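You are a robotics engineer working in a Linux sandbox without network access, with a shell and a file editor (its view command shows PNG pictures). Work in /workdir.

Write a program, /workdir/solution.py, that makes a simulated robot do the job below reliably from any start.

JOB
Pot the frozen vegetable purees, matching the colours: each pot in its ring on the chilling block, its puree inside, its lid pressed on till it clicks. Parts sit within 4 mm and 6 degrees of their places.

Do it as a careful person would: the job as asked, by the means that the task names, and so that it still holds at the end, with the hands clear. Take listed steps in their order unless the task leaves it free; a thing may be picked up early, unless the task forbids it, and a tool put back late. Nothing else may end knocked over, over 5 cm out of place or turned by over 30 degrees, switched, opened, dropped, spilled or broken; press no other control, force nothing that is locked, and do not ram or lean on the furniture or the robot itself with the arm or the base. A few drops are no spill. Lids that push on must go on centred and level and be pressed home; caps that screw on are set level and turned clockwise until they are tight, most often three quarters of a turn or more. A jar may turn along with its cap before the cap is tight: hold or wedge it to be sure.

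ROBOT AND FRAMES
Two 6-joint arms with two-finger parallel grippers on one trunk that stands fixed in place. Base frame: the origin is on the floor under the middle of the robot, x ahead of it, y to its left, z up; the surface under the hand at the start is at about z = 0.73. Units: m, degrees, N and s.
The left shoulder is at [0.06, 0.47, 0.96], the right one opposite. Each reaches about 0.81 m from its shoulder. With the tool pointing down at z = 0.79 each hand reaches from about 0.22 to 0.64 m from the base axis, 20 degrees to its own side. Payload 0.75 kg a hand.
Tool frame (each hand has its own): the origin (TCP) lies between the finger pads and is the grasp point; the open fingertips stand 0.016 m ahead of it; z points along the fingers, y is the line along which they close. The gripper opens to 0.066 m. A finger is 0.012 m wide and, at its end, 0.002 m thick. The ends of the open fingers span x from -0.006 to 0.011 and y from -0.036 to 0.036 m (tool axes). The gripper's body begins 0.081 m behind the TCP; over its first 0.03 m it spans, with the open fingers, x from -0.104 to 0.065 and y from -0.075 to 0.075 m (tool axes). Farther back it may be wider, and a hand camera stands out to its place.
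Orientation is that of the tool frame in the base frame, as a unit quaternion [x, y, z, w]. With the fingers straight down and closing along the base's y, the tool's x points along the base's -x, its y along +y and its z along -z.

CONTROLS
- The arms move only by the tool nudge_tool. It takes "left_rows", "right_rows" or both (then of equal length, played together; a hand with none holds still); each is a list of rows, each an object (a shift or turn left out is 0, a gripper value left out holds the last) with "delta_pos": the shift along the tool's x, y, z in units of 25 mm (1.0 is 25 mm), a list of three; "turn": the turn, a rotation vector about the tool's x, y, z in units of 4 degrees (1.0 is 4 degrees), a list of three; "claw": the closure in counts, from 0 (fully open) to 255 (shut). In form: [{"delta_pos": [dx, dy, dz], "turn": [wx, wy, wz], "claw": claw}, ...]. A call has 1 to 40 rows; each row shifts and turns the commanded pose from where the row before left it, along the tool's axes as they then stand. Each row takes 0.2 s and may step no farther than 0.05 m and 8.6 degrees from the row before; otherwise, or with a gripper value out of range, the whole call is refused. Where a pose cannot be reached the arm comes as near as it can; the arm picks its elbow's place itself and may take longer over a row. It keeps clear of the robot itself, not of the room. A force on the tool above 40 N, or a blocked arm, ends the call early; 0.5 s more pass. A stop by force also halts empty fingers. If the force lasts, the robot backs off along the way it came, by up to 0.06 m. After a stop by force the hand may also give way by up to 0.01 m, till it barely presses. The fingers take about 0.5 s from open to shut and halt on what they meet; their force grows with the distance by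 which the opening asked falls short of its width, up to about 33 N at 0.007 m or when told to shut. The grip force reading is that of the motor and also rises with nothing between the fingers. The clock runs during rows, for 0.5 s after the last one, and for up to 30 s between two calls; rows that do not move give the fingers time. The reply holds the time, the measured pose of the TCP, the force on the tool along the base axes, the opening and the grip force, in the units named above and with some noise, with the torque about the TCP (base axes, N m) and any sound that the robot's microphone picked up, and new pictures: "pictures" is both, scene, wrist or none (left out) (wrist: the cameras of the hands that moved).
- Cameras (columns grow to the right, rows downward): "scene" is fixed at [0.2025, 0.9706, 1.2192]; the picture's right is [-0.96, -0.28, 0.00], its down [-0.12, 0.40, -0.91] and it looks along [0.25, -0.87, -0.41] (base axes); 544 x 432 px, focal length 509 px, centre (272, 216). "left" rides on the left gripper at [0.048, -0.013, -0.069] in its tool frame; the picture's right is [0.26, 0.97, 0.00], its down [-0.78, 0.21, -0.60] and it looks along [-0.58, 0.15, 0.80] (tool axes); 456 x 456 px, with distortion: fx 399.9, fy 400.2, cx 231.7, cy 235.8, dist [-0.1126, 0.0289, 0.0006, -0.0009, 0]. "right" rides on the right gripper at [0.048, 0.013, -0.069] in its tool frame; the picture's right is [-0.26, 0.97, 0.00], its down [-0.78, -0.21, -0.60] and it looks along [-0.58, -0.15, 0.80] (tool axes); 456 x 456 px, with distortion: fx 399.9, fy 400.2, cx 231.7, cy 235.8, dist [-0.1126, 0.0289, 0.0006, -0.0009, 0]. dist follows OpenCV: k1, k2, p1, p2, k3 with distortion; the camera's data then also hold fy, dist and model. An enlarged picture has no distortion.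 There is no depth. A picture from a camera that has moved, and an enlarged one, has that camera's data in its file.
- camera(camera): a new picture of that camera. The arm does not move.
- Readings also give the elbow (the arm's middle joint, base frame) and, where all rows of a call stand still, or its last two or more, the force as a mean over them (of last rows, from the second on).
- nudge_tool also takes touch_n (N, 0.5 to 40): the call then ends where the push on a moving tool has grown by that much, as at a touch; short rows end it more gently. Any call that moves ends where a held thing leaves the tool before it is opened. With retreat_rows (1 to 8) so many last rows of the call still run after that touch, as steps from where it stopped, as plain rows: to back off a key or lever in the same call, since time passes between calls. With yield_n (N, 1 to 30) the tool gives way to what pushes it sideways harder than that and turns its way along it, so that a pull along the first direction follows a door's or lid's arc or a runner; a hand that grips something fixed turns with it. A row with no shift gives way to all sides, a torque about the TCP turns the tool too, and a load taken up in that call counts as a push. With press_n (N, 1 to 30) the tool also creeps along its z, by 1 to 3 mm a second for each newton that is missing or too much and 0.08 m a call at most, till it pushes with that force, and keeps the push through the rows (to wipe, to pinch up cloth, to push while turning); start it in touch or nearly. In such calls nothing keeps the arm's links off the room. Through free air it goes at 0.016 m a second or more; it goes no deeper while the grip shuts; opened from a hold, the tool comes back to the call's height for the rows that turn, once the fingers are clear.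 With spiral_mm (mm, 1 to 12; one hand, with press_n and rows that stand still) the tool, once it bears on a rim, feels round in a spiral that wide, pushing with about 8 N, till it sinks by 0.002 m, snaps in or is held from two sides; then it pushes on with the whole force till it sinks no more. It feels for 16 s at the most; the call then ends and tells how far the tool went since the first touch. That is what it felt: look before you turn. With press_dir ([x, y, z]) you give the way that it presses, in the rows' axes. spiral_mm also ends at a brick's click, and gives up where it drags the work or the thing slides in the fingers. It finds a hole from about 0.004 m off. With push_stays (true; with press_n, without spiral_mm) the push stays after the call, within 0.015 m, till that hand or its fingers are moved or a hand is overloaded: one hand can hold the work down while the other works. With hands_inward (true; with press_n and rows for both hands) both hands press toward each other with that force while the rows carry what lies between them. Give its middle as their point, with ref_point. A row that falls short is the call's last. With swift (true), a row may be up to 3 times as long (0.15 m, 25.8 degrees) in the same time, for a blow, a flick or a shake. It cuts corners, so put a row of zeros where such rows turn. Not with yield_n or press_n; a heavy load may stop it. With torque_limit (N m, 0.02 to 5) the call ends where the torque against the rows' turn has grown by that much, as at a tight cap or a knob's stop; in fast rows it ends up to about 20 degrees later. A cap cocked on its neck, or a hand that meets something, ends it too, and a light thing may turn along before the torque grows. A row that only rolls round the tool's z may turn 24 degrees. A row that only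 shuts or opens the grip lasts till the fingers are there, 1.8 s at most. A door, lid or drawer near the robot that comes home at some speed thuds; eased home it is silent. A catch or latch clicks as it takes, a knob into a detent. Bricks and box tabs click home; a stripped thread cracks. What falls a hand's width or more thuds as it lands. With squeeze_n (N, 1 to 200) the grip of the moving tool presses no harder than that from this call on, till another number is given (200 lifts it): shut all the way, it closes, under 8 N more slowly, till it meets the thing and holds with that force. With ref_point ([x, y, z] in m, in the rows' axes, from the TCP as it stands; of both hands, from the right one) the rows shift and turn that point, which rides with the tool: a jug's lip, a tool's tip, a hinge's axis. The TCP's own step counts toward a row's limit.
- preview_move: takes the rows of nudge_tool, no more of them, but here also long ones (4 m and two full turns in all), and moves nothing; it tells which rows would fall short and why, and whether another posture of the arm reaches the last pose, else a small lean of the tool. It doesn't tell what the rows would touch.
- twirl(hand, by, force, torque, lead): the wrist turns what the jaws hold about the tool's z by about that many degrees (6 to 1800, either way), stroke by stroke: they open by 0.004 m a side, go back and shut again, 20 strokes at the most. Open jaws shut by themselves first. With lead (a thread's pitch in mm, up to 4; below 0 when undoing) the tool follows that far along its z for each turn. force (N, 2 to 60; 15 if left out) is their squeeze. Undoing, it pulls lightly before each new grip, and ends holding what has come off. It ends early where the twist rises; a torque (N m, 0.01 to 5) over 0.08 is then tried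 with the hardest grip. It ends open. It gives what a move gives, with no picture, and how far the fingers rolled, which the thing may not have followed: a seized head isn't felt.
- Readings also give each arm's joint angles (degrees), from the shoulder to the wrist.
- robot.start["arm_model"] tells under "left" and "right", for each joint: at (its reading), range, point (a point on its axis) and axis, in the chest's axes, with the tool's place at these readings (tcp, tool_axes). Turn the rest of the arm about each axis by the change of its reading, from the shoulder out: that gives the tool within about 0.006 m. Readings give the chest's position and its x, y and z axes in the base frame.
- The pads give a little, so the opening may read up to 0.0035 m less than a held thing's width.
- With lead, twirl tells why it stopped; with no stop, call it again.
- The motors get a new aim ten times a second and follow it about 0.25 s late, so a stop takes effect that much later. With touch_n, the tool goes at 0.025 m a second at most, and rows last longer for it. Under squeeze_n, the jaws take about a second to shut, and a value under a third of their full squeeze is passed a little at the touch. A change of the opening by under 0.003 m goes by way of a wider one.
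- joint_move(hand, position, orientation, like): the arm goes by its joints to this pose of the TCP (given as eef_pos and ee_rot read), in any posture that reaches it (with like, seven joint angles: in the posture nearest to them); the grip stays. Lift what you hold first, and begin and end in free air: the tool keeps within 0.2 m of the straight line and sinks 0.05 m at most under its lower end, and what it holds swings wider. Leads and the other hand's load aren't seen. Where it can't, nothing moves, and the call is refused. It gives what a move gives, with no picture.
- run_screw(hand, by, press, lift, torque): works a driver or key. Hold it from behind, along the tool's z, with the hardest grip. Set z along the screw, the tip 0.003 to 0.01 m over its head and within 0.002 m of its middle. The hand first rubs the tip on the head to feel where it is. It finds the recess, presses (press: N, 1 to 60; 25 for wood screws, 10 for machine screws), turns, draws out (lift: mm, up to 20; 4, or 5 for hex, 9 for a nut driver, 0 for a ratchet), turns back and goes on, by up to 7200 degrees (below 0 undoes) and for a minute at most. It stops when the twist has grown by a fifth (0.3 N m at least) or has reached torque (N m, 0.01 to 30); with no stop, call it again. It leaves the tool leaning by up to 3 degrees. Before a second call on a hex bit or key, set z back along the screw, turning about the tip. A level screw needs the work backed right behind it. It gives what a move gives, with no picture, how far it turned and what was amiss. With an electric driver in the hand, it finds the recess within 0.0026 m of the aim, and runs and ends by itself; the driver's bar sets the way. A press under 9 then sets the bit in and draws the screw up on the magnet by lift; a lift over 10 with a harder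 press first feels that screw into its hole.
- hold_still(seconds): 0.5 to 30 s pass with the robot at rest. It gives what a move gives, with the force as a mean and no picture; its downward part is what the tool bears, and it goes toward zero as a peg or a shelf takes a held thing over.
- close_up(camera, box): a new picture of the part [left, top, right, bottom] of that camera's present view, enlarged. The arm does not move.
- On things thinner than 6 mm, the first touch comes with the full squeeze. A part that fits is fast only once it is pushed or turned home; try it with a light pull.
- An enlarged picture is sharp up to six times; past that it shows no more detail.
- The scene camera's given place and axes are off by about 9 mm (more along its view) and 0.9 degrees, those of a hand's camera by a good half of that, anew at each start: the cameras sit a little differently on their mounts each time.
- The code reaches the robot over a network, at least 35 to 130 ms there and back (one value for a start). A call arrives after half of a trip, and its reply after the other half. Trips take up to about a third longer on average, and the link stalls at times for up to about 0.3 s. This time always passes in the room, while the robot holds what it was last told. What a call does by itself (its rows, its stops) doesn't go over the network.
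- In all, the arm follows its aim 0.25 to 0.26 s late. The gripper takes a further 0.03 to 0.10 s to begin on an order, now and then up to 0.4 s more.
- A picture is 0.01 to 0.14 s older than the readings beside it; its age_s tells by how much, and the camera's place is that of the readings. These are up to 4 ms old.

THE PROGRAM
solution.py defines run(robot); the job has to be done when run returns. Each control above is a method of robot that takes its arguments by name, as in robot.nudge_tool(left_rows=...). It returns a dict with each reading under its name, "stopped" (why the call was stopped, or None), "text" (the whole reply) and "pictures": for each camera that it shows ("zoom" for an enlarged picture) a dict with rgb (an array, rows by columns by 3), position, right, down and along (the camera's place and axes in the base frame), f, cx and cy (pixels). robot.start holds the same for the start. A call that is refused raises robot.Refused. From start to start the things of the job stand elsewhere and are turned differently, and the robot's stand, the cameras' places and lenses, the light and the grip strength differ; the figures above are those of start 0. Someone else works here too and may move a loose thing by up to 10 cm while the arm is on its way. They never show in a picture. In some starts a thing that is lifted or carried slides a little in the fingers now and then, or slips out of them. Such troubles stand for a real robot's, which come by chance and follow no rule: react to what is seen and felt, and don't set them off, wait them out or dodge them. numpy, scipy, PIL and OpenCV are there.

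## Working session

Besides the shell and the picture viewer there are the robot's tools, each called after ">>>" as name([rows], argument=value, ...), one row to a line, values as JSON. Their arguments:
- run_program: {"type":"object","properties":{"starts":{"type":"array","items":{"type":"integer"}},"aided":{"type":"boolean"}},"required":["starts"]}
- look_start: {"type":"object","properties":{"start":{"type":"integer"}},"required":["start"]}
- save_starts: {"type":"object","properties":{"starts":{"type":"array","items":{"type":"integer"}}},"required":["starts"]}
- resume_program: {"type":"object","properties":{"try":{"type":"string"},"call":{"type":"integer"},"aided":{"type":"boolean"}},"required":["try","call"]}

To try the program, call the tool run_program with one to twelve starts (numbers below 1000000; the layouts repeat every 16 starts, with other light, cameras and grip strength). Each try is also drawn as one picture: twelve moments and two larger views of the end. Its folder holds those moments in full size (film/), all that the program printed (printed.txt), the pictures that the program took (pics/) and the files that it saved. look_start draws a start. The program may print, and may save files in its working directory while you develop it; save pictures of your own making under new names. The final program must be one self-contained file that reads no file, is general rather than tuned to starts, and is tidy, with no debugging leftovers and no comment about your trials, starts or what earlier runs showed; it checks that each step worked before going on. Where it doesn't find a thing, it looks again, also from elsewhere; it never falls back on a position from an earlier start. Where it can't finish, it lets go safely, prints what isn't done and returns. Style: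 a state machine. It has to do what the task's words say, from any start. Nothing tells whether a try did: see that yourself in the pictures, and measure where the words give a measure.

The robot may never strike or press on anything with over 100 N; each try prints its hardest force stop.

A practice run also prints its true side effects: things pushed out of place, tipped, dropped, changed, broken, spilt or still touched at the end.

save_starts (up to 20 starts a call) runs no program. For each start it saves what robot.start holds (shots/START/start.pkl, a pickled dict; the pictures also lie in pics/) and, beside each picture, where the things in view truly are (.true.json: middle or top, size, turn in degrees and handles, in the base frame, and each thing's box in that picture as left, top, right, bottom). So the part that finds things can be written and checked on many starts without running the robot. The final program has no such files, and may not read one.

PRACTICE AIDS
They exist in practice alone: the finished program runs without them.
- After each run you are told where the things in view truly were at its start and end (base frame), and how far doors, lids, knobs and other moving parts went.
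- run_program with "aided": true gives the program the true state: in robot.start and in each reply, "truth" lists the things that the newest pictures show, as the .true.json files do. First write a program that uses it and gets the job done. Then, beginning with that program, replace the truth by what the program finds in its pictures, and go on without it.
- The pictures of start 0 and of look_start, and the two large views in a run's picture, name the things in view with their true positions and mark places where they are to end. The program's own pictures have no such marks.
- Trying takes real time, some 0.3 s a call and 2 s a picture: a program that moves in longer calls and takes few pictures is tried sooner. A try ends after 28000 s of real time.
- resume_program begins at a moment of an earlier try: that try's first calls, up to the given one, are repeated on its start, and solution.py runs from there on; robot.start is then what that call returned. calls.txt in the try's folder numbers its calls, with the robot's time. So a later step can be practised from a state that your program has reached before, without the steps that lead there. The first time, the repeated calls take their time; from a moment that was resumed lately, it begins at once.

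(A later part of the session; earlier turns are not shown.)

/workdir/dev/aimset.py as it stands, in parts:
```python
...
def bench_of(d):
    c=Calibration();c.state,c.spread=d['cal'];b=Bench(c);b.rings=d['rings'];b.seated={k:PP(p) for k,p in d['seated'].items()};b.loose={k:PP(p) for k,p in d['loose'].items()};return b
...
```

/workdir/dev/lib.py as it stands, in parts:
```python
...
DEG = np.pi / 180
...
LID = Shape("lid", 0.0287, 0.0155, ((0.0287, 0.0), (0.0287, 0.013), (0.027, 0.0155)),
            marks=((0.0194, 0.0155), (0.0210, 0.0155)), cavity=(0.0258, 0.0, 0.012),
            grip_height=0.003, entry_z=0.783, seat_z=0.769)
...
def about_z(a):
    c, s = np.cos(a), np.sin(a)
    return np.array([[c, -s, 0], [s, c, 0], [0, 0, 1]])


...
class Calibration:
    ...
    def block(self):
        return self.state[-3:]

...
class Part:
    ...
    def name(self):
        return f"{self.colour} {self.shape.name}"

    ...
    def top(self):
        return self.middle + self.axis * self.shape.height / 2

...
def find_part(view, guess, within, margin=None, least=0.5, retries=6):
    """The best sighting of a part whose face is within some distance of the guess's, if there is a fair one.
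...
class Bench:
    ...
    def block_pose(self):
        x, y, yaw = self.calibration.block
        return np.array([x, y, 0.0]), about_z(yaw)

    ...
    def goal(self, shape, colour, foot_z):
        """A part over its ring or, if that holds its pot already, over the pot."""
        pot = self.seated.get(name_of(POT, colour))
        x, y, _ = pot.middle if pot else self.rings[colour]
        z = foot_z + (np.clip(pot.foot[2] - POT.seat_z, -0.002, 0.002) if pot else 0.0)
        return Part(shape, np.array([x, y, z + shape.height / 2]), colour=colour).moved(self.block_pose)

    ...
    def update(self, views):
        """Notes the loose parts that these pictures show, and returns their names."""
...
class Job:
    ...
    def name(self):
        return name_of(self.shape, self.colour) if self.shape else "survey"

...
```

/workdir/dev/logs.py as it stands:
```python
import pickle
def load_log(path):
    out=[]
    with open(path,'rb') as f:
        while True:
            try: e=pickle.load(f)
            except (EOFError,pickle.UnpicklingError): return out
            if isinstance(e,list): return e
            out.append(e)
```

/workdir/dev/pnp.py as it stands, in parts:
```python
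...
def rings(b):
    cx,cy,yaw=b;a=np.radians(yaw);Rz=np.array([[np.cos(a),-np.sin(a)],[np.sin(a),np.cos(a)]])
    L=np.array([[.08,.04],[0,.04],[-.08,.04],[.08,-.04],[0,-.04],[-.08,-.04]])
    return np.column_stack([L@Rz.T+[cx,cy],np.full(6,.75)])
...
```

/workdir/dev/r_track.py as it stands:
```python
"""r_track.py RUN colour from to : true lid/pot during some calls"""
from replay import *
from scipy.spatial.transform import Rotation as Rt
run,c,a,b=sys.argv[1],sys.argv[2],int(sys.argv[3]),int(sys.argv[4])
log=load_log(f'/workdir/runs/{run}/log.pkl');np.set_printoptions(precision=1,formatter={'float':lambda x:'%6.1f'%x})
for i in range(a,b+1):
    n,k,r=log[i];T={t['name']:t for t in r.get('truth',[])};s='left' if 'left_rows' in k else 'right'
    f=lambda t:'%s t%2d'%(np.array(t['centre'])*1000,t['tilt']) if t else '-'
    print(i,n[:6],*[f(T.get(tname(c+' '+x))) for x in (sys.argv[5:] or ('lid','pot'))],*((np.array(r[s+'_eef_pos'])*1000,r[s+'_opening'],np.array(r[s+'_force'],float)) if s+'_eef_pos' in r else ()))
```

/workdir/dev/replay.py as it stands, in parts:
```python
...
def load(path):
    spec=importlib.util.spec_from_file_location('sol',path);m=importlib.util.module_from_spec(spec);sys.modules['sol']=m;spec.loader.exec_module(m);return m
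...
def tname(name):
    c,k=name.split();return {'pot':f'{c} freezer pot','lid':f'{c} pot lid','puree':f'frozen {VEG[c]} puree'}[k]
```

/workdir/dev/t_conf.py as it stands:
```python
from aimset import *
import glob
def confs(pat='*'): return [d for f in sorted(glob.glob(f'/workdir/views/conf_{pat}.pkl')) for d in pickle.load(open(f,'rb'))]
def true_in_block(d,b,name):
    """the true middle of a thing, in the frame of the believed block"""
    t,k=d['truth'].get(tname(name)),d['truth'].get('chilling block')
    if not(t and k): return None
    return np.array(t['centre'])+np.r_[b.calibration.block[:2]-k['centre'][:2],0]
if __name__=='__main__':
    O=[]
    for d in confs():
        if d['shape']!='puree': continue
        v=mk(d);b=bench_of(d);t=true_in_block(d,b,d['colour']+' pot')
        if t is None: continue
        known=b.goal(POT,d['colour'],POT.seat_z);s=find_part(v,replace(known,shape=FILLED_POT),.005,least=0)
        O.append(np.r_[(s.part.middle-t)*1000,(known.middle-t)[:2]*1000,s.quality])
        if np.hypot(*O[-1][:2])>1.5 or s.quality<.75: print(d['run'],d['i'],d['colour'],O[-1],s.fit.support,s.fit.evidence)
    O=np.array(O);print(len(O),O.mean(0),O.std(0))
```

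```bash
cd /workdir/dev; kill -- -$(cat /tmp/bash_jobs.1000/1277581fd268/pid); python3 r_trials.py 020 "t['k']=='8 inch' and (not t['ok'] or t.get('pivot',0)>7 or len(t['steps'])>6)" | cut -c1-150 | grep -v "  up  \|push\|ease\|aim\|centre\|  end" | head -120
```

```text
0 inch n 50 ok 32 clicked 0 dt 4.0 fin [-0.1 -0.2 -6.7] [ 1.0  0.8  2.0] pivot>7: 3 snap 7 / 7
5 inch n 53 ok 43 clicked 0 dt 4.8 fin [ 0.5 -0.1 -7.4] [ 0.9  0.9  2.2] pivot>7: 1 snap 9 / 9
5 sweep n 57 ok 26 clicked 0 dt 3.4 fin [-0.0  0.5 -7.7] [ 1.6  1.3  2.6] pivot>7: 7 snap 8 / 8
6 both n 57 ok 29 clicked 0 dt 4.2 fin [ 0.9  0.5 -9.2] [ 1.1  1.4  2.1] pivot>7: 3 snap 12 / 12
8 inch n 52 ok 46 clicked 0 dt 3.9 fin [ 0.5 -0.0 -7.4] [ 1.0  0.7  1.4] pivot>7: 2 snap 18 / 18
8 sweep n 58 ok 38 clicked 0 dt 3.4 fin [ 0.5 -0.0 -7.7] [ 1.6  1.2  2.4] pivot>7: 9 snap 12 / 12
36 853 whi 8 inch e62 lean 46 turn 22 ok False piv 8  
    start   [-3.7 -0.9  5.3] [ nan  nan  nan  nan  0.0] [ 0.0  0.0] [ 0.9 -0.6  1.3]
    down    [-2.6 -1.4  4.9] [ nan  nan  nan  nan  0.0] [ 0.0  0.0] [-5.2 -4.5  6.9]
    down    [-2.0 -1.9  4.7] [ nan  nan  nan  nan  0.0] [ 0.0  0.0] [-6.9 -6.1 10.0]
    down    [-0.9 -1.9  5.0] [ nan  nan  nan  nan  0.0] [ 0.0  0.0] [-4.6 -5.5 11.3]
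    in      [ 1.3 -3.0  4.7] [ nan  nan  nan  nan  0.0] [ 0.0  0.0] [-7.0 -5.8 10.0]
    in      [ 2.3 -3.2  4.6] [ nan  nan  nan  nan  0.0] [ 0.0  0.0] [-6.2 -6.6 11.0]
    in      [ 2.2 -3.3  4.6] [ nan  nan  nan  nan  0.0] [ 0.0  0.0] [-4.8 -3.7 10.7]
    in      [ 1.9 -3.1  4.4] [ nan  nan  nan  nan  0.0] [ 0.0  0.0] [-4.4 -2.8 11.7]
    in      [ 1.8 -3.2  4.5] [ nan  nan  nan  nan  0.0] [ 0.0  0.0] [-2.2 -2.1 12.2]
    in      [ 1.6 -3.2  4.2] [ nan  nan  nan  nan  0.0] [ 0.0  0.0] [-4.3 -3.8 13.9]
37 461 red 8 inch e59 lean 21 turn 12 ok True piv 0 0.5 True
    start   [-4.1  0.2  6.4] [-5.6  0.3 36.0  6.0  0.0] [ 0.0  0.0] [-4.5 -2.3  1.3]
    down    [-2.6 -0.9 -0.0] [-3.6 -0.5 29.0  7.0  0.0] [ 0.0  0.0] [-0.9 -0.6  2.1]
    in      [-0.5 -0.5 -1.6] [-2.8  0.2 27.0  7.0  2.0] [ 0.0  0.0] [-6.1 -4.5  4.7]
    in      [-0.9 -0.2 -7.8] [-2.2 -0.6 22.0 10.0  0.0] [ 0.0  0.0] [-5.3 -5.1  4.2]
37 534 gre 8 inch e42 lean 34 turn 32 ok True piv 0 0.0 True
    start   [-3.2 -1.0  8.0] [-4.1 -0.2 40.0  7.0  0.0] [ 0.0  0.0] [ 1.6  0.9  1.7]
    down    [-3.3 -0.7  0.0] [-4.1 -0.2 32.0  7.0  0.0] [ 0.0  0.0] [ 1.4  0.4  3.5]
    in      [-0.1 -1.0  0.2] [-1.9 -0.6 32.0  7.0  2.0] [ 0.0  0.0] [-5.7 -4.8  5.7]
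    in      [ 1.7 -0.8 -0.1] [-1.2  0.7 31.0  7.0  3.0] [ 0.0  0.0] [-4.6 -4.4  7.4]
    in      [-0.2  0.1 -10.9] [-1.2  0.7 21.0  7.0  0.0] [ 0.0  0.0] [-2.0 -1.2  3.0]
37 873 yel 8 inch e84 lean 26 turn -12 ok True piv 0 0.0 True
    start   [-3.3  0.2  8.7] [ nan  nan  nan  nan  0.0] [ 0.0  0.0] [ 0.3  0.6  1.4]
    down    [-2.8  1.4  2.0] [ nan  nan  nan  nan  1.0] [ 0.0  0.0] [ 0.1  1.4  3.5]
    down    [-2.1  1.8  1.9] [ nan  nan  nan  nan  1.0] [ 0.0  0.0] [-1.9  2.3  6.0]
    down    [-1.4  2.5  1.6] [ nan  nan  nan  nan  1.0] [ 0.0  0.0] [-4.6  4.1  9.1]
    in      [-1.4  0.9 -7.0] [ nan  nan  nan  nan  1.0] [ 0.0  0.0] [ 1.1  0.9  0.7]
38 432 red 8 inch e50 lean 41 turn 23 ok True piv 0 0.5 True
    start   [-2.7 -1.0  8.0] [-4.6 -1.9 40.0  6.0  0.0] [ 0.0  0.0] [-8.1 -7.2  2.3]
    down    [-2.2 -0.7  1.4] [-4.1 -0.6 33.0  6.0  0.0] [ 0.0  0.0] [-2.6 -2.5  2.6]
    down    [-2.9  0.3 -3.1] [-4.5  0.3 29.0  5.0  0.0] [ 0.0  0.0] [-5.4 -4.3  3.1]
    in      [ 0.0  1.0 -8.6] [-0.9 -0.4 23.0  6.0  0.0] [ 0.0  0.0] [-5.3 -4.1  2.3]
38 689 pur 8 inch e52 lean 36 turn 53 ok True piv 0 0.0 True
    start   [-3.2 -0.5  6.0] [ nan  nan  nan  nan  0.0] [ 0.0  0.0] [-3.7 -1.8  1.5]
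    down    [-2.9  0.9 -1.3] [ nan  nan  nan  nan  0.0] [ 0.0  0.0] [-8.3 -5.3  1.8]
    in      [ 1.0 -0.3 -3.5] [ nan  nan  nan  nan  3.0] [ 0.0  0.0] [-7.6 -5.3  4.3]
    in      [ 0.4 -0.4 -8.5] [ nan  nan  nan  nan  0.0] [ 0.0  0.0] [-6.8 -4.3  3.4]
39 402 red 8 inch e62 lean 23 turn 43 ok True piv 0  
    start   [-3.8  0.3  8.7] [-5.9 -1.0 39.0  6.0  0.0] [ 0.0  0.0] [ 1.3 -0.3  2.3]
    down    [-4.1 -0.2  0.1] [-5.9 -1.0 31.0  6.0  0.0] [ 0.0  0.0] [-2.0 -1.3  2.2]
    in      [-0.6 -1.0 -1.1] [-3.8 -1.6 29.0  6.0  2.0] [ 0.0  0.0] [-8.2 -6.1  5.2]
    in      [ 0.6 -0.8 -0.9] [-1.8 -1.3 29.0  6.0  2.0] [ 0.0  0.0] [-7.8 -5.4  7.8]
    in      [ 2.2 -0.5 -1.0] [-0.8 -1.1 28.0  6.0  2.0] [ 0.0  0.0] [-5.4 -4.1  9.1]
    in      [ 0.9  0.0 -10.2] [ 0.0  0.0 20.0  6.0  0.0] [ 0.0  0.0] [ 0.8  1.1  3.1]
39 537 gre 8 inch e51 lean 32 turn -32 ok True piv 0 1.0 True
    start   [-2.9 -0.7 10.2] [-3.4 -1.2 40.0  7.0  0.0] [ 0.0  0.0] [ 0.3 -1.5  2.6]
    down    [-1.3  0.1  3.0] [-1.0  0.2 33.0  8.0  0.0] [ 0.0  0.0] [ 0.9 -1.1  2.0]
    down    [-2.5  0.0 -1.5] [-2.2 -0.5 29.0  8.0  0.0] [ 0.0  0.0] [-2.7  0.9  2.7]
    in      [ 0.7  1.4 -3.0] [-1.0  0.2 25.0  8.0  5.0] [ 0.0  0.0] [-4.3  1.8  4.3]
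    in      [ 0.2 -0.0 -9.1] [-1.0  0.2 21.0  8.0  0.0] [ 0.0  0.0] [-5.9  5.7  3.3]
39 662 ora 8 inch e56 lean 27 turn -53 ok True piv 0 1.0 True
    start   [-3.1 -1.1  5.3] [-4.0 -1.0 34.0  7.0  0.0] [ 0.0  0.0] [-6.4  3.9  1.5]
    down    [-2.4  0.7 -0.9] [-4.0  1.0 28.0  7.0  1.0] [ 0.0  0.0] [-6.7  3.6  3.0]
    in      [-0.6  1.3 -1.1] [-2.0  1.0 28.0  7.0  2.0] [ 0.0  0.0] [-9.7  6.1  7.5]
    in      [ 0.5  0.8 -6.0] [-1.0  1.0 23.0  7.0  0.0] [ 0.0  0.0] [-4.4  3.2  2.2]
39 787 whi 8 inch e67 lean 17 turn 16 ok True piv 7  
    start   [-3.4  0.3  8.9] [ nan  nan  nan  nan  0.0] [ 0.0  0.0] [ 0.0  1.4  1.7]
    down    [-3.5 -0.5 -0.8] [ nan  nan  nan  nan  0.0] [ 0.0  0.0] [-1.0  0.0  1.9]
    in      [ 0.3  0.3 -2.4] [ nan  nan  nan  nan  1.0] [ 0.0  0.0] [-3.9 -4.4  5.6]
    in      [ 1.5  1.0 -2.8] [ nan  nan  nan  nan  0.0] [ 0.0  0.0] [-2.0 -3.2  4.6]
    in      [ 3.0  1.0 -3.0] [ nan  nan  nan  nan  1.0] [ 0.0  0.0] [-4.6 -2.6  7.0]
    in      [ 3.0  1.1 -7.1] [ nan  nan  nan  nan  0.0] [ 0.0  0.0] [ 1.5  3.0  5.0]
40 424 red 8 inch e68 lean 15 turn -103 ok True piv 0 0.5 True
    start   [-3.8  0.9  6.3] [-4.0  1.0 36.0  7.0  0.0] [ 0.0  0.0] [ 1.1 -1.1  0.4]
    down    [-3.3  0.5  1.4] [-4.5  0.1 31.0  7.0  0.0] [ 0.0  0.0] [-2.0  0.9  1.4]
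    down    [-3.3  1.0 -1.4] [-4.0  1.0 29.0  7.0  0.0] [ 0.0  0.0] [-1.6  2.0  1.1]
    in      [-2.0  0.2 -2.1] [-4.5  0.1 28.0  7.0  1.0] [ 0.0  0.0] [-4.5  4.9  5.1]
    in      [-1.8  0.4 -2.3] [-3.1  0.5 28.0  7.0  1.0] [ 0.0  0.0] [-3.3  6.2  7.8]
    in      [-1.1  0.7 -2.8] [-3.1  0.5 27.0  7.0  1.0] [ 0.0  0.0] [-3.8  7.0 10.4]
    in      [-0.9  1.1 -3.1] [-3.1  0.5 27.0  9.0  1.0] [ 0.0  0.0] [-1.9  4.5 12.4]
    in      [ 0.3  0.8 -9.8] [-0.9  0.5 21.0  7.0  0.0] [ 0.0  0.0] [-1.4  3.3  7.3]
40 708 whi 8 inch e59 lean 30 turn 53 ok False piv 5  
    start   [-3.7 -0.6  8.9] [ nan  nan  nan  nan  0.0] [ 0.0  0.0] [ 1.4  0.6  1.6]
    down    [-3.8 -1.2  2.8] [ nan  nan  nan  nan  0.0] [ 0.0  0.0] [ 0.9  0.4  3.4]
    down    [-3.3 -1.6  2.7] [ nan  nan  nan  nan  0.0] [ 0.0  0.0] [-2.5 -3.6  4.2]
    down    [-2.6 -2.3  2.7] [ nan  nan  nan  nan  0.0] [ 0.0  0.0] [-0.7 -2.2  7.4]
    in      [-1.7 -2.4  2.5] [ nan  nan  nan  nan  0.0] [ 0.0  0.0] [-5.9 -6.4 10.6]
    in      [-0.8 -3.0  2.2] [ nan  nan  nan  nan  0.0] [ 0.0  0.0] [ 0.2 -3.0  9.4]
    in      [ 0.2 -2.7  1.5] [ nan  nan  nan  nan  1.0] [ 0.0  0.0] [-3.9 -4.6 12.8]
    in      [ 1.6 -3.1  1.4] [ nan  nan  nan  nan  1.0] [ 0.0  0.0] [-4.6 -6.1 14.1]
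    in      [ 2.0 -2.0  1.1] [ nan  nan  nan  nan  3.0] [ 0.0  0.0] [-0.6 -2.1 11.9]
    in      [ 2.3 -1.7  1.0] [ nan  nan  nan  nan  3.0] [ 0.0  0.0] [-3.0 -2.9 15.0]
40 743 whi 8 inch e56 lean 38 turn 53 ok False piv 1  
    start   [-3.2 -0.1  8.4] [ nan  nan  nan  nan  0.0] [ 0.0  0.0] [ 0.1  0.1  1.8]
    down    [-2.7 -1.0  0.4] [ nan  nan  nan  nan  0.0] [ 0.0  0.0] [ 1.7 -0.9  1.8]
    in      [-1.7 -1.1 -0.6] [ nan  nan  nan  nan  0.0] [ 0.0  0.0] [-2.9 -2.5  4.2]
    in      [-0.7 -1.8 -0.9] [ nan  nan  nan  nan  0.0] [ 0.0  0.0] [-4.9 -7.3  8.3]
    in      [-0.3 -2.1 -0.8] [ nan  nan  nan  nan  0.0] [ 0.0  0.0] [-3.9 -6.0  8.8]
    in      [ 0.3 -2.3 -0.8] [ nan  nan  nan  nan  0.0] [ 0.0  0.0] [-0.7 -3.3 10.0]
    in      [ 0.9 -2.2 -1.1] [ nan  nan  nan  nan  0.0] [ 0.0  0.0] [-0.2 -3.5 10.9]
    in      [ 1.3 -1.8 -1.3] [ nan  nan  nan  nan  1.0] [ 0.0  0.0] [-1.6 -4.7 11.4]
41 640 ora 8 inch e58 lean 25 turn -8 ok True piv 0 0.5 True
    start   [-2.3 -0.0  8.2] [-5.7 -1.1 38.0  7.0  0.0] [ 0.0  0.0] [-7.2  4.1  1.9]
    down    [-2.7  0.9 -0.2] [-5.7  0.3 30.0  7.0  0.0] [ 0.0  0.0] [-6.5  5.1  0.8]
    in      [ 1.1  1.7 -1.9] [-2.1  0.8 28.0  7.0  0.0] [ 0.0  0.0] [-4.5  3.1  2.2]
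    in      [ 2.8  0.8 -3.6] [-0.7  0.7 26.0  8.0  0.0] [ 0.0  0.0] [ 0.2  1.5  0.9]
    in      [ 1.2  0.1 -7.8] [-0.7 -0.7 22.0  7.0  0.0] [ 0.0  0.0] [ 0.8  0.0  3.2]
41 791 whi 8 inch e56 lean 24 turn 16 ok True piv 0 1.0 True
    start   [-3.3  0.6  4.4] [ nan  nan  nan  nan  0.0] [ 0.0  0.0] [ 3.0  1.7  0.9]
    down    [-2.5  0.3 -1.0] [ nan  nan  nan  nan  0.0] [ 0.0  0.0] [-3.5 -2.9  3.1]
    in      [-0.5  1.6 -7.3] [ nan  nan  nan  nan  0.0] [ 0.0  0.0] [-3.4 -4.0  2.8]
43 400 red 8 inch e52 lean 33 turn 43 ok True piv 0  
    start   [-3.7 -0.0  9.1] [-5.1 -0.6 40.0  6.0  0.0] [ 0.0  0.0] [-3.2 -3.7  0.9]
    down    [-2.2 -1.4  2.3] [-3.1 -1.8 34.0  6.0  0.0] [ 0.0  0.0] [ 0.4  0.7  1.8]
    down    [-2.0 -0.7  0.2] [-3.1 -1.8 31.0  6.0  0.0] [ 0.0  0.0] [ 1.2 -0.5  2.1]
    in      [ 1.3  0.4 -2.5] [-2.0  0.1 28.0  6.0  3.0] [ 0.0  0.0] [-6.7 -6.7  4.5]
    in      [ 1.9 -0.6 -2.7] [-1.1 -0.9 27.0  8.0  2.0] [ 0.0  0.0] [-1.9 -1.9  4.9]
    in      [ 1.1  0.2 -8.8] [-1.1 -0.9 23.0 12.0  0.0] [ 0.0  0.0] [-2.2 -1.6  2.8]
43 483 gre 8 inch e59 lean 14 turn 33 ok True piv 0 1.0 True
    start   [-3.9 -0.0  5.9] [-8.0  0.0 36.0  7.0  0.0] [ 0.0  0.0] [-2.0 -3.1  1.6]
    down    [-3.5 -0.7 -0.8] [-8.0  0.0 29.0  7.0  0.0] [ 0.0  0.0] [ 0.7  0.8  2.3]
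    in      [ 0.5  0.7 -0.9] [-5.0  0.0 28.0  8.0  3.0] [ 0.0  0.0] [-5.7 -7.8  5.2]
    in      [ 3.1  0.4 -0.8] [-2.0  0.0 28.0  8.0  2.0] [ 0.0  0.0] [-3.4 -3.9  7.1]
```

```bash
cd /workdir/dev; sed -n '/plan white lid/,/plan yellow lid/p' ../runs/020_start40/notes.txt | cut -c1-150 | head -60; sed -n '/plan white lid/,/plan yellow lid/p' ../runs/020_start36/notes.txt | cut -c1-150 | head -40
```

```text
[675] plan white lid [ 0.373 -0.398  0.744] [ 0.133  0.786 -0.865] tilt 9.47 right 0.76 lean 30.00 184.99 True
[677]   hover [-1.  -0.1  0.2] 0.82
[679]   steps 2
[681]   down [3.1 0.3 0.7] [ 10.6  32.4 109.4   2.8  58.9   4.8]
[684]   hold [-0.748  0.153  0.983] 0.66 0.78
[686]   hold [-0.24  -0.539  0.744] 0.42 0.80
[686]   block 0.10 1.00 0.12
[688]   hold [ 0.032  0.048 -0.033] 0.32 0.81
[688]   block 0.08 1.00 0.90
[690]   steps 2
[694]   hold [-0.706  0.005  0.676] 5.53 0.94
[696]   hold [ 0.222  0.003 -0.113] 1.74 0.86
[696]   block 0.09 1.00 0.42
[698]   hold [ 0.557  0.16  -0.66 ] 4.73 0.77
[698]   block 0.08 1.00 0.28
[699]   steps 1
[711]   hold [-0.707 -0.375  0.487] 5.45 0.84
[713]   hold [-0.029 -0.038  0.032] 0.53 0.87
[713]   block 0.10 1.00 0.34
[715]   hold [0.001 0.028 0.012] 0.06 0.85
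[715]   block 0.08 1.00 0.17
[716]   steps 1
[721]   hold [ 0.011 -0.026 -0.033] 0.15 0.85
[723]   hold [-0.014 -0.001  0.021] 0.18 0.88
[723]   block 0.09 1.00 0.08
[725]   hold [ 0.007  0.019 -0.001] 0.13 0.88
[725]   block 0.08 1.00 0.36
[727]   steps 2
[731]   hold [-1.   0.6 -0.5] 3.63 0.86
[733]   hold [-0.4 -0.5  2.1] 0.84 0.83
[733]   block 0.13 1.00 0.08
[735]   hold [-0.058  0.028  0.067] 0.40 0.80
[735]   block 0.09 0.95 0.11
[736]   steps 1
[746]   hold [-0.504 -0.19   0.469] 0.68 0.84
[748]   hold [ 0.072  0.022 -0.121] 0.98 0.85
[748]   block 0.10 1.00 0.15
[750]   hold [-0.007  0.042  0.021] 0.13 0.84
[750]   block 0.08 1.00 0.33
[751]   steps 1
[760]   hold [-0.444 -0.108  0.465] 1.19 0.84
[760]   block 0.08 0.97 0.65
[769] plan yellow lid [ 0.606 -0.495  0.735] [-0.3  0.2 -3.8] tilt 8.39 right 0.49 lean 22.00 -44.57 True
[727] plan white lid [ 0.429 -0.357  0.75 ] [-0.3 -1.4  0.3] tilt 0.00 right 2.39 lean 30.00 69.08 True
[729]   hover [ 0.354  0.602 -0.513] 0.87
[731]   steps 2
[733]   down [ 3.5 -0.3  1.2] [  3.1  27.7 124.6  63.4  30.   53.5]
[736]   hold [-0.8 -0.5  2. ] 0.73 0.82
[738]   hold [ 0.4  0.6 -1.7] 0.29 0.91
[738]   block 0.08 0.70 0.14
[740]   hold [-0.001  0.008  0.017] 0.18 0.89
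[740]   block 0.09 0.74 0.66
[741]   steps 1
[748]   hold [-0.707  0.068 -0.3  ] 0.10 0.75
[750]   hold [ 0.014 -0.073 -0.126] 0.09 0.74
[750]   block 0.07 0.77 0.30
[752]   hold [0.174 0.381 0.235] 6.82 0.82
[752]   block 0.09 0.70 0.20
[753]   steps 1
[765]   hold [ 0.015  0.019 -0.077] 0.06 0.79
[767]   hold [ 0.002 -0.018  0.015] 0.16 0.77
[767]   block 0.08 0.79 0.13
[769]   hold [-0.01   0.013  0.035] 0.08 0.77
[769]   block 0.08 0.89 0.11
[771]   steps 2
[783]   hold [-0.8 -1.   2. ] 6.23 0.84
[785]   hold [ 0.7  0.6 -2.4] 0.51 0.79
[785]   block 0.08 0.76 0.29
[787]   hold [ 0.047 -0.032 -0.058] 0.56 0.80
[787]   block 0.08 0.85 0.12
[788]   steps 1
[797]   hold [ 0.083 -0.    -0.08 ] 0.40 0.83
[799]   hold [-0.01   0.013  0.017] 0.24 0.80
[799]   block 0.08 0.76 0.23
[801]   hold [0.014 0.01  0.   ] 0.21 0.76
[801]   block 0.08 0.77 0.31
[807]   steps 6
[814]   hold [-1.  -0.5  0.9] 0.30 0.72
[816]   hold [-0.116  0.087  0.105] 0.18 0.68
[816]   block 0.08 0.72 0.12
[818]   hold [ 0.004  0.259 -0.078] 0.23 0.70
[818]   block 0.09 0.84 0.32
[822]   steps 4
```

```bash
cd /workdir/dev; cat > r_end.py <<'E'
"""r_end.py RUN.. : true offsets of pots and purees from their rings, last seen (aided)"""
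from replay import *
import lib as m
def go(run,verbose=False):
    log=load_log(f'/workdir/runs/{run}/log.pkl');T={};hist=[]
    for i,(n,k,r) in enumerate(log):
        if not isinstance(r,str): T.update({t['name']:t for t in r.get('truth',[])});hist.append(dict(T))
    snap=pickle.load(open('/workdir/snaps/%s.pkl'%(run if log[0][2]['time']<1 else open(f'/workdir/runs/{run}/notes.txt').readline().split()[2]),'rb'))
    d=snap[max(snap)][2];yaw=d['cal'][0][-1];out=[]
    def off(T,name):
        t=T.get(tname(name));b=T['chilling block']
        return ((np.array(t['centre'])-b['centre'])@m.about_z(yaw)-d['rings'][name.split()[0]])[:2]*1000 if t else np.full(2,np.nan)
    first=next(T for T in hist if 'chilling block' in T)
    print(run,'block',first['chilling block']['centre'],T['chilling block']['centre'],first['chilling block'].get('turn'),T['chilling block'].get('turn'),'%.1f'%(yaw/m.DEG))
    for c in m.COLOURS:
        o=[off(T,c+' '+k) for k in('pot','puree')];out.append(np.linalg.norm(o,axis=1))
        if verbose: print('  %-7s'%c,*[off(hist[3],c+' '+k) for k in('pot','puree')],'->',*o,out[-1])
    if not verbose: print('   pot',np.array(out)[:,0],'puree',np.array(out)[:,1])
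    return out
if __name__=='__main__':
    np.set_printoptions(formatter={'float':lambda x:'%4.1f'%x})
    O=np.vstack([go(r,len(sys.argv)==2) for r in sys.argv[1:]]);print(np.nanmean(O,0),np.nanmax(O,0),(O[:,1]>3.5).sum(),len(O))
E
python3 r_end.py 021_start43; python3 - <<'E'
from replay import *
log=load_log('/workdir/runs/021_start43/log.pkl')
for t in log[-1][2]['truth']: print(t)
E
ls ../runs/021_start43; cat ../runs/021_start43/*.json 2>/dev/null | head -30
```

```text
021_start43 block [0.382, 0.018, 0.74] [0.382, 0.018, 0.74] None None -2.6
  red     [-0.2  1.7] [ 0.7  2.8] -> [-1.2  0.7] [-0.2  1.7] [ 1.4  1.8]
  green   [-0.9 -1.1] [-2.9 -0.2] -> [-2.0  1.9] [-4.1  2.8] [ 2.7  4.9]
  orange  [-0.6 -1.9] [ 0.4 -1.8] -> [-0.6 -2.9] [-0.6 -2.9] [ 2.9  2.9]
  purple  [ 1.6  2.9] [-0.5  4.8] -> [-0.3  0.8] [-1.4  3.8] [ 0.9  4.1]
  white   [-0.1  0.1] [ 0.9  1.1] -> [-0.0 -0.9] [-1.0 -1.0] [ 0.9  1.4]
  yellow  [ 2.2 -0.6] [ 4.2 -0.6] -> [ 2.1  0.4] [ 3.2 -0.6] [ 2.2  3.2]
[ 1.8  3.1] [ 2.9  4.9] 2 6
{'name': 'chilling block', 'centre': [0.382, 0.018, 0.74], 'size': [0.25, 0.17, 0.02], 'yaw': -1.0, 'tilt': 0, 'foot_top_z': [0.73, 0.75]}
{'name': 'orange freezer pot', 'centre': [0.301, 0.061, 0.758], 'size': [0.051, 0.051, 0.044], 'yaw': 4.0, 'tilt': 0, 'foot_top_z': [0.736, 0.78]}
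{'name': 'frozen carrot puree', 'centre': [0.301, 0.061, 0.755], 'size': [0.039, 0.039, 0.031], 'yaw': 10.0, 'tilt': 0, 'foot_top_z': [0.74, 0.771]}
{'name': 'green freezer pot', 'centre': [0.382, 0.062, 0.758], 'size': [0.051, 0.051, 0.044], 'yaw': -67.0, 'tilt': 0, 'foot_top_z': [0.736, 0.78]}
{'name': 'frozen pea puree', 'centre': [0.38, 0.063, 0.755], 'size': [0.039, 0.039, 0.031], 'yaw': -86.0, 'tilt': 0, 'foot_top_z': [0.74, 0.771]}
{'name': 'red freezer pot', 'centre': [0.465, 0.057, 0.758], 'size': [0.051, 0.051, 0.044], 'yaw': -139.0, 'tilt': 0, 'foot_top_z': [0.736, 0.78]}
{'name': 'frozen tomato puree', 'centre': [0.466, 0.058, 0.755], 'size': [0.039, 0.039, 0.031], 'yaw': 130.0, 'tilt': 0, 'foot_top_z': [0.74, 0.771]}
{'name': 'yellow freezer pot', 'centre': [0.3, -0.02, 0.758], 'size': [0.051, 0.051, 0.044], 'yaw': 141.0, 'tilt': 0, 'foot_top_z': [0.736, 0.78]}
{'name': 'frozen pumpkin puree', 'centre': [0.301, -0.021, 0.755], 'size': [0.039, 0.039, 0.031], 'yaw': -165.0, 'tilt': 0, 'foot_top_z': [0.74, 0.771]}
{'name': 'white freezer pot', 'centre': [0.38, -0.025, 0.758], 'size': [0.051, 0.051, 0.044], 'yaw': -53.0, 'tilt': 0, 'foot_top_z': [0.736, 0.78]}
{'name': 'frozen potato puree', 'centre': [0.379, -0.025, 0.755], 'size': [0.039, 0.039, 0.031], 'yaw': 107.0, 'tilt': 0, 'foot_top_z': [0.74, 0.771]}
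{'name': 'purple freezer pot', 'centre': [0.462, -0.027, 0.758], 'size': [0.051, 0.051, 0.044], 'yaw': -133.0, 'tilt': 0, 'foot_top_z': [0.736, 0.78]}
{'name': 'frozen beetroot puree', 'centre': [0.461, -0.024, 0.755], 'size': [0.039, 0.039, 0.031], 'yaw': 98.0, 'tilt': 0, 'foot_top_z': [0.74, 0.771]}
{'name': 'orange pot lid', 'centre': [0.301, 0.061, 0.776], 'size': [0.058, 0.057, 0.016], 'yaw': 107.0, 'tilt': 0, 'foot_top_z': [0.768, 0.783]}
{'name': 'green pot lid', 'centre': [0.382, 0.062, 0.776], 'size': [0.058, 0.057, 0.016], 'yaw': 54.0, 'tilt': 0, 'foot_top_z': [0.768, 0.783]}
{'name': 'red pot lid', 'centre': [0.465, 0.057, 0.776], 'size': [0.058, 0.057, 0.016], 'yaw': 94.0, 'tilt': 0, 'foot_top_z': [0.768, 0.783]}
calls.txt
film
film.png
log.pkl
notes.txt
pics
printed.txt
solution.py
```

```bash
cd /workdir/dev; python3 - <<'E'
s=open('r_end.py').read()
s=s.replace("@m.about_z(yaw)-","@m.about_z(yaw+(b['yaw']*m.DEG-yaw+np.pi/2)%np.pi-np.pi/2)-").replace("'turn'","'yaw'")
open('r_end.py','w').write(s)
E
python3 r_end.py 021_start43; python3 r_end.py $(ls ../runs | grep ^016 | head -7)
```

```text
021_start43 block [0.382, 0.018, 0.74] [0.382, 0.018, 0.74] -1.0 -1.0 -2.6
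  red     [ 1.0 -0.6] [ 2.0  0.4] -> [ 0.0 -1.7] [ 1.0 -0.6] [ 1.7  1.2]
  green   [ 0.3 -1.1] [-1.7 -0.1] -> [-0.8  1.9] [-2.8  2.9] [ 2.0  4.0]
  orange  [ 0.5  0.5] [ 1.5  0.5] -> [ 0.6 -0.5] [ 0.6 -0.5] [ 0.8  0.8]
  purple  [ 0.4  0.5] [-1.6  2.5] -> [-1.5 -1.5] [-2.6  1.5] [ 2.1  3.0]
  white   [-1.3  0.1] [-0.3  1.1] -> [-1.2 -0.9] [-2.2 -0.9] [ 1.6  2.4]
  yellow  [ 1.0  1.7] [ 3.0  1.7] -> [ 1.0  2.7] [ 2.0  1.7] [ 2.8  2.6]
[ 1.8  2.3] [ 2.8  4.0] 1 6
016_start0 block [0.53, 0.0, 0.74] [0.535, 0.002, 0.74] -90.0 -91.0 90.0
   pot [ 0.7  1.7  0.8  1.5  0.7  1.7] puree [ 1.0  2.5  2.1  1.6  4.2  2.4]
016_start1 block [0.53, 0.0, 0.74] [0.531, 0.0, 0.74] -90.0 -90.0 -89.6
   pot [ 1.3  2.3  0.9  1.1  1.0  0.9] puree [ 1.1  2.1  2.2 463.6  1.3  1.3]
016_start10 block [0.53, 0.0, 0.74] [0.53, 0.0, 0.74] -90.0 -90.0 -89.6
   pot [ 1.3  1.5  0.9  0.7  1.0  0.9] puree [ 2.2  1.5  1.7  2.0  2.1  1.3]
016_start11 block [0.382, 0.018, 0.74] [0.382, 0.018, 0.74] -1.0 -1.0 -1.0
   pot [ 0.7  1.7  0.6  1.6  1.3  1.9] puree [ 1.1  3.2  2.2  1.5  2.2  1.9]
016_start12 block [0.546, 0.018, 0.74] [0.547, 0.019, 0.74] -94.0 -94.0 86.1
   pot [ 2.5  1.0  0.9  1.9  1.5  2.7] puree [ 2.2  1.1  3.7  0.3  3.2  3.1]
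016_start13 block [0.46, -0.024, 0.74] [0.461, -0.023, 0.74] 11.0 11.0 11.0
   pot [ 1.3  1.3  1.9  1.6  1.9  2.0] puree [ 1.0  2.4  0.9  0.4  0.3  1.2]
016_start14 block [0.535, 0.005, 0.74] [0.538, 0.003, 0.74] -92.0 -93.0 86.7
   pot [ 0.5  0.2  2.4  1.7  0.2  1.9] puree [ 1.6  1.2  0.7  0.3  1.6  0.8]
[ 1.3 12.7] [ 2.7 463.6] 3 42
```

```bash
cd /workdir/dev; python3 r_track.py 021_start43 yellow 334 356 pot puree;  python3 r_track.py 021_start43 purple 179 199 pot puree; python3 r_track.py 021_start43 red 21 48 lid pot
```

```text
334 nudge_ [ 300.0  -21.0  758.0] t 0 [ 302.0  -21.0  755.0] t 0 [ 309.7  -34.6  795.8] 0.0566 [   0.5    0.1    1.1]
335 nudge_ [ 300.0  -21.0  758.0] t 0 [ 302.0  -21.0  755.0] t 0 [ 308.0  -35.3  794.7] 0.0566 [  -2.4   -4.2    1.1]
336 nudge_ [ 300.0  -21.0  758.0] t 0 [ 302.0  -21.0  755.0] t 0 [ 308.3  -34.8  785.9] 0.0566 [  -2.3   -3.4    0.7]
337 nudge_ [ 300.0  -20.0  758.0] t 0 [ 301.0  -21.0  755.0] t 0 [ 307.5  -33.7  783.4] 0.0566 [  -3.2   -6.2    5.9]
338 nudge_ [ 301.0  -20.0  758.0] t 0 [ 302.0  -21.0  755.0] t 0 [ 306.4  -32.1  780.4] 0.0564 [  -4.5   -8.0    4.3]
339 camera [ 301.0  -20.0  758.0] t 0 [ 302.0  -21.0  755.0] t 0
340 nudge_ [ 300.0  -21.0  758.0] t 0 [ 301.0  -21.0  755.0] t 0 [ 305.1  -32.6  780.8] 0.0564 [  -4.3   -4.3    2.4]
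341 nudge_ [ 300.0  -21.0  758.0] t 0 [ 301.0  -21.0  755.0] t 0 [ 305.1  -32.8  780.8] 0.0564 [  -2.1   -1.6    1.9]
342 nudge_ [ 300.0  -21.0  758.0] t 0 [ 301.0  -21.0  755.0] t 0 [ 305.1  -32.9  780.8] 0.0564 [  -2.7   -2.4    1.8]
343 nudge_ [ 299.0  -21.0  758.0] t 0 [ 300.0  -22.0  755.0] t 0 [ 304.6  -33.9  780.9] 0.0564 [  -4.5   -3.9    2.3]
344 nudge_ [ 299.0  -21.0  758.0] t 0 [ 300.0  -22.0  755.0] t 0 [ 305.1  -33.7  780.7] 0.0564 [  -1.6   -2.8    1.4]
345 nudge_ [ 299.0  -21.0  758.0] t 0 [ 300.0  -22.0  755.0] t 0 [ 305.9  -33.0  781.2] 0.0659 [  -3.9   -3.4    1.4]
346 nudge_ [ 299.0  -21.0  758.0] t 0 [ 300.0  -22.0  755.0] t 0 [ 309.7  -30.8  837.8] 0.0659 [   1.7    1.2   -2.4]
347 nudge_ [ 299.0  -21.0  758.0] t 0 [ 300.0  -22.0  755.0] t 0 [ 337.5  -44.9  868.3] 0.0659 [   0.5    0.7   -2.5]
348 camera [ 299.0  -21.0  758.0] t 0 [ 300.0  -22.0  755.0] t 0
349 nudge_ [ 299.0  -21.0  758.0] t 0 [ 300.0  -22.0  755.0] t 0 [ 308.2  -31.9  821.2] 0.0 [   0.9    1.0    0.8]
350 nudge_ [ 299.0  -21.0  758.0] t 0 [ 300.0  -22.0  755.0] t 0 [ 308.9  -29.8  805.1] 0.0 [   1.2    0.9    1.2]
351 nudge_ [ 299.0  -21.0  758.0] t 0 [ 300.0  -22.0  755.0] t 0 [ 306.6  -31.9  799.6] 0.0 [  -2.5   -3.4    2.0]
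352 nudge_ [ 300.0  -20.0  758.0] t 0 [ 301.0  -21.0  755.0] t 0 [ 306.7  -31.5  794.0] 0.0 [   0.2   -1.8    4.8]
353 nudge_ [ 300.0  -20.0  758.0] t 0 [ 301.0  -21.0  755.0] t 0 [ 306.1  -32.6  792.1] 0.0 [   1.9   -0.8   20.2]
354 nudge_ [ 300.0  -20.0  758.0] t 0 [ 301.0  -21.0  755.0] t 0 [ 303.6  -34.8  838.0] 0.0 [   1.1   -0.1   -3.7]
355 joint_ [ 300.0  -20.0  758.0] t 0 [ 301.0  -21.0  755.0] t 0 [ 301.3  -38.1  839.1] 0.0 [  -1.6   -0.9   -0.9]
356 nudge_ [ 300.0  -20.0  758.0] t 0 [ 301.0  -21.0  755.0] t 0 [ 331.3  -50.8  865.6] 0.0657 [   4.4    5.2   -1.9]
179 camera [ 464.0  -25.0  758.0] t 0 [ 462.0  -23.0  755.0] t 0
180 nudge_ [ 464.0  -25.0  758.0] t 0 [ 462.0  -23.0  755.0] t 0 [ 460.7  -36.4  798.8] 0.0572 [   0.3    0.1    1.1]
181 nudge_ [ 464.0  -25.0  758.0] t 0 [ 462.0  -23.0  755.0] t 0 [ 461.2  -35.8  789.4] 0.0572 [  -0.2   -0.4    2.2]
182 nudge_ [ 463.0  -25.0  758.0] t 1 [ 462.0  -23.0  756.0] t 1 [ 460.9  -35.2  789.2] 0.0572 [  -2.0   -1.4    4.2]
183 nudge_ [ 464.0  -24.0  759.0] t 2 [ 462.0  -21.0  756.0] t 2 [ 460.8  -32.4  789.4] 0.0572 [  -2.3   -3.0    7.0]
184 nudge_ [ 464.0  -25.0  758.0] t 0 [ 463.0  -23.0  755.0] t 0 [ 460.9  -33.0  782.3] 0.0572 [  -0.5   -1.3    2.2]
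185 camera [ 464.0  -25.0  758.0] t 0 [ 463.0  -23.0  755.0] t 0
186 nudge_ [ 464.0  -25.0  758.0] t 0 [ 463.0  -23.0  755.0] t 0 [ 461.0  -32.9  782.1] 0.0572 [   0.3    0.3    2.4]
187 nudge_ [ 464.0  -26.0  758.0] t 1 [ 463.0  -23.0  756.0] t 1 [ 461.0  -33.5  781.9] 0.0572 [   0.2    2.2    3.2]
188 nudge_ [ 464.0  -25.0  758.0] t 0 [ 463.0  -23.0  756.0] t 0 [ 461.2  -32.9  782.0] 0.0572 [   4.1    4.3   -0.7]
189 nudge_ [ 464.0  -25.0  758.0] t 0 [ 463.0  -23.0  755.0] t 0 [ 460.4  -34.5  781.5] 0.0659 [  -0.5   -0.5    0.0]
190 nudge_ [ 464.0  -25.0  758.0] t 0 [ 463.0  -23.0  755.0] t 0 [ 460.2  -35.8  841.2] 0.0659 [  -0.1    1.6   -3.2]
191 nudge_ [ 464.0  -25.0  758.0] t 0 [ 463.0  -23.0  755.0] t 0 [ 475.2  -66.2  865.7] 0.0659 [   6.6    4.7   -2.1]
192 camera [ 464.0  -25.0  758.0] t 0 [ 463.0  -23.0  755.0] t 0
193 nudge_ [ 464.0  -25.0  758.0] t 0 [ 463.0  -23.0  755.0] t 0 [ 464.1  -34.8  827.1] 0.0 [  -3.3   -3.1    1.1]
194 nudge_ [ 464.0  -25.0  758.0] t 0 [ 463.0  -23.0  755.0] t 0 [ 463.1  -34.1  800.0] 0.0 [  -0.9    0.4    1.1]
195 nudge_ [ 464.0  -25.0  758.0] t 0 [ 463.0  -23.0  755.0] t 0 [ 461.5  -35.3  792.6] 0.0 [  -4.2   -3.7    1.6]
196 nudge_ [ 465.0  -24.0  758.0] t 0 [ 463.0  -22.0  755.0] t 0 [ 460.9  -34.6  790.6] 0.0 [   1.8    1.1   18.7]
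197 nudge_ [ 462.0  -27.0  758.0] t 0 [ 461.0  -24.0  755.0] t 0 [ 456.4  -39.0  829.7] 0.0 [  -0.3   -0.9   -3.5]
198 joint_ [ 462.0  -27.0  758.0] t 0 [ 461.0  -24.0  755.0] t 0 [ 453.6  -41.7  829.8] 0.0 [  -1.8   -1.5    1.2]
199 nudge_ [ 462.0  -27.0  758.0] t 0 [ 461.0  -24.0  755.0] t 0 [ 474.5  -66.7  863.6] 0.0659 [   7.7    5.3   -2.5]
21 nudge_ [ 464.0   52.0  796.0] t 7 [ 466.0   58.0  758.0] t 0 [ 457.6   44.2  795.6] 0.056 [   4.9    5.2   -4.2]
22 nudge_ [ 467.0   53.0  797.0] t 7 [ 466.0   58.0  758.0] t 0 [ 460.8   44.7  796.3] 0.056 [   6.7    7.0   -2.9]
23 nudge_ [ 469.0   53.0  795.0] t 7 [ 466.0   58.0  758.0] t 0 [ 462.3   45.3  794.7] 0.056 [  -0.6   -1.5    1.2]
24 nudge_ [ 469.0   55.0  792.0] t 7 [ 466.0   58.0  758.0] t 0 [ 461.5   47.2  791.0] 0.056 [   1.2    0.1    0.7]
25 nudge_ [ 468.0   57.0  788.0] t 7 [ 466.0   60.0  758.0] t 0 [ 460.2   49.6  787.6] 0.056 [  -5.7   -5.5    4.1]
26 nudge_ [ 468.0   59.0  788.0] t 7 [ 466.0   60.0  758.0] t 1 [ 460.7   51.1  787.6] 0.056 [  -8.2   -8.5    7.4]
27 nudge_ [ 467.0   59.0  788.0] t 7 [ 466.0   60.0  758.0] t 1 [ 460.5   51.6  787.5] 0.056 [  -4.6   -5.4    7.1]
28 nudge_ [ 467.0   59.0  781.0] t 7 [ 467.0   60.0  758.0] t 0 [ 459.6   51.6  780.4] 0.056 [   0.0    0.4    1.1]
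29 camera [ 467.0   59.0  781.0] t 7 [ 467.0   60.0  758.0] t 0
30 nudge_ [ 465.0   58.0  779.0] t 7 [ 466.0   59.0  758.0] t 1 [ 457.5   50.2  779.0] 0.056 [  -0.4    0.2    1.7]
31 nudge_ [ 464.0   58.0  779.0] t 7 [ 465.0   59.0  759.0] t 2 [ 457.3   49.8  778.9] 0.056 [  -3.3   -2.3    2.9]
32 nudge_ [ 465.0   58.0  779.0] t 7 [ 465.0   59.0  759.0] t 2 [ 457.4   49.7  778.9] 0.056 [  -1.9   -1.0    2.5]
33 nudge_ [ 464.0   57.0  779.0] t 7 [ 465.0   58.0  759.0] t 3 [ 457.3   49.3  778.8] 0.056 [  -6.0   -5.9    4.0]
34 nudge_ [ 465.0   57.0  779.0] t 7 [ 465.0   58.0  759.0] t 3 [ 457.6   49.1  778.6] 0.056 [  -4.6   -4.3    4.7]
35 nudge_ [ 465.0   58.0  780.0] t 7 [ 465.0   59.0  758.0] t 1 [ 457.7   49.5  778.9] 0.056 [   2.6    3.0   -0.8]
36 nudge_ [ 465.0   59.0  777.0] t 0 [ 465.0   59.0  758.0] t 0 [ 457.8   49.5  778.5] 0.0659 [   4.8    5.1   -0.6]
37 nudge_ [ 465.0   59.0  777.0] t 0 [ 465.0   59.0  758.0] t 0 [ 455.9   48.7  836.0] 0.0659 [   1.0    0.7   -3.7]
38 nudge_ [ 465.0   59.0  777.0] t 0 [ 465.0   59.0  758.0] t 0 [ 471.5   16.7  864.1] 0.0659 [   1.1    1.0   -3.7]
39 camera [ 465.0   59.0  777.0] t 0 [ 465.0   59.0  758.0] t 0
40 nudge_ [ 465.0   59.0  777.0] t 0 [ 465.0   59.0  758.0] t 0 [ 457.3   49.6  816.1] 0.0 [   1.6    0.9    1.5]
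41 nudge_ [ 465.0   59.0  777.0] t 0 [ 465.0   59.0  758.0] t 0 [ 456.9   53.1  798.9] 0.0 [  -3.5   -5.9    2.1]
42 nudge_ [ 465.0   59.0  777.0] t 0 [ 465.0   59.0  758.0] t 0 [ 455.9   53.3  795.5] 0.0 [  -5.6   -6.0    2.5]
43 nudge_ [ 465.0   59.0  777.0] t 0 [ 465.0   59.0  758.0] t 0 [ 458.1   53.7  795.8] 0.0 [  -2.6   -1.7    0.4]
44 nudge_ [ 465.0   59.0  777.0] t 0 [ 465.0   59.0  758.0] t 0 [ 457.4   53.2  790.2] 0.0 [  -5.9   -6.8    3.1]
45 nudge_ [ 467.0   60.0  775.0] t 0 [ 467.0   60.0  758.0] t 0 [ 457.9   54.6  787.8] 0.0 [  -0.1    1.4   18.8]
46 nudge_ [ 465.0   57.0  776.0] t 0 [ 465.0   57.0  758.0] t 0 [ 454.0   45.8  822.7] 0.0 [   0.0    0.3   -3.6]
47 joint_ [ 465.0   57.0  776.0] t 0 [ 465.0   57.0  758.0] t 0 [ 451.7   42.6  819.7] 0.0 [   1.2    2.9    1.2]
48 nudge_ [ 465.0   57.0  776.0] t 0 [ 465.0   57.0  758.0] t 0 [ 448.4   19.3  864.8] 0.0659 [   5.9    6.6   -1.7]
```

```bash
cd /workdir/dev; cat > r_pdrop.py <<'E'
from replay import *
import lib as m
O=[]
for run in sys.argv[1:]:
    log=load_log(f'/workdir/runs/{run}/log.pkl');H=[{t['name']:t for t in r.get('truth',[])} if not isinstance(r,str) else {} for n,k,r in log]
    for c in m.COLOURS:
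        P,Q=tname(c+' puree'),tname(c+' pot')
        def off(i): return np.array(H[i][P]['centre'])-H[i][Q]['centre'] if P in H[i] and Q in H[i] else None
        for i in range(1,len(log)-3):
            a,b=off(i-1),off(i)
            if a is not None and b is not None and np.hypot(*a[:2])<.006 and a[2]>.015 and b[2]<.002:
                last=next(off(j) for j in range(len(log)-1,0,-1) if off(j) is not None)
                O.append(np.r_[a[:2],b[:2],off(i+1)[:2] if off(i+1) is not None else b[:2],last[:2]]*1000);break
O=np.array(O);n=lambda A:np.linalg.norm(A,axis=1)
print(len(O),'before',n(O[:,:2]).mean(),'after',n(O[:,2:4]).mean(),'change',n(O[:,2:4]-O[:,:2]).mean(),'later',n(O[:,6:]-O[:,4:6]).mean(),n(O[:,6:]).mean())
print(np.histogram(n(O[:,2:4]),[0,.5,1.2,1.7,2.1,2.5,4])[0],np.histogram(n(O[:,6:]-O[:,4:6]),[0,.5,1.2,1.7,2.1,2.5,6])[0])
E
python3 r_pdrop.py $(ls ../runs | grep '^016'); python3 r_pdrop.py $(ls ../runs | grep '^020')
```

```text
70 before 1.6856555799890254 after 1.8055520031675438 change 1.6792763068802425 later 1.2582444616949255 1.9534936313267763
[ 7 15  9  7 16 16] [12 30 10  9  4  5]
72 before 1.475572320594977 after 1.6887791659809965 change 1.3681416236796358 later 1.9534403359429768 2.0442563777187783
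[ 4 20 16 11  9 12] [ 6 19 13  5  9 20]
```

```bash
cd /workdir/dev; cat > t_conf3.py <<'E'
from t_conf import *
O=[]
for d in confs():
    if d['shape']!='lid': continue
    v=mk(d);b=bench_of(d);k=d['truth'].get('chilling block');t=d['truth'].get(tname(d['colour']+' pot'))
    if not(t and k) or t['tilt']>1: continue
    yaw=b.calibration.block[2];ty=yaw+(k['yaw']*DEG-yaw+np.pi/2)%np.pi-np.pi/2
    true=((np.array(t['centre'])-k['centre'])@about_z(ty)-b.rings[d['colour']])[:2]
    seat=b.goal(LID,d['colour'],LID.seat_z);s=find_part(v,seat,.008,8)
    if s is None or s.part.tilt>6*DEG: print(d['run'],d['i'],d['colour'],s and s.part.tilt/DEG);continue
    p=s.part;ray=p.top-v.eye;top=v.eye+ray*(.7835+.001-v.eye[2])/ray[2]
    f=lambda x:((x-b.block_pose[0])@b.block_pose[1]-b.rings[d['colour']])[:2]-true
    R=(b.block_pose[1].T@about_z(np.arctan2(ray[1],ray[0])))[:2,:2]
    O.append(np.r_[f(p.middle)@R,f(top)@R,p.top[2]-.7835,np.hypot(*ray[:2])/-ray[2]/1000,true]*1000)
O=np.array(O);np.set_printoptions(precision=2);print(len(O),O.mean(0),O.std(0),sep='\n')
E
python3 t_conf3.py
```

```text
016_start0 640 red 9.881031872377584
016_start0 642 orange None
016_start0 644 purple None
016_start1 728 green None
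016_start10 681 purple None
016_start11 530 green None
016_start11 534 yellow None
016_start12 759 orange None
016_start12 763 purple None
016_start12 765 white 19.816110134621546
016_start13 512 green None
016_start13 514 purple None
016_start13 516 white None
016_start14 626 orange None
016_start14 628 purple None
016_start14 632 yellow None
016_start2 608 orange None
016_start2 608 white None
53
[-0.74  0.08 -0.35  0.08  1.84  0.47  0.05 -0.04]
[1.16 0.63 0.78 0.63 1.34 0.22 1.1  1.02]
```

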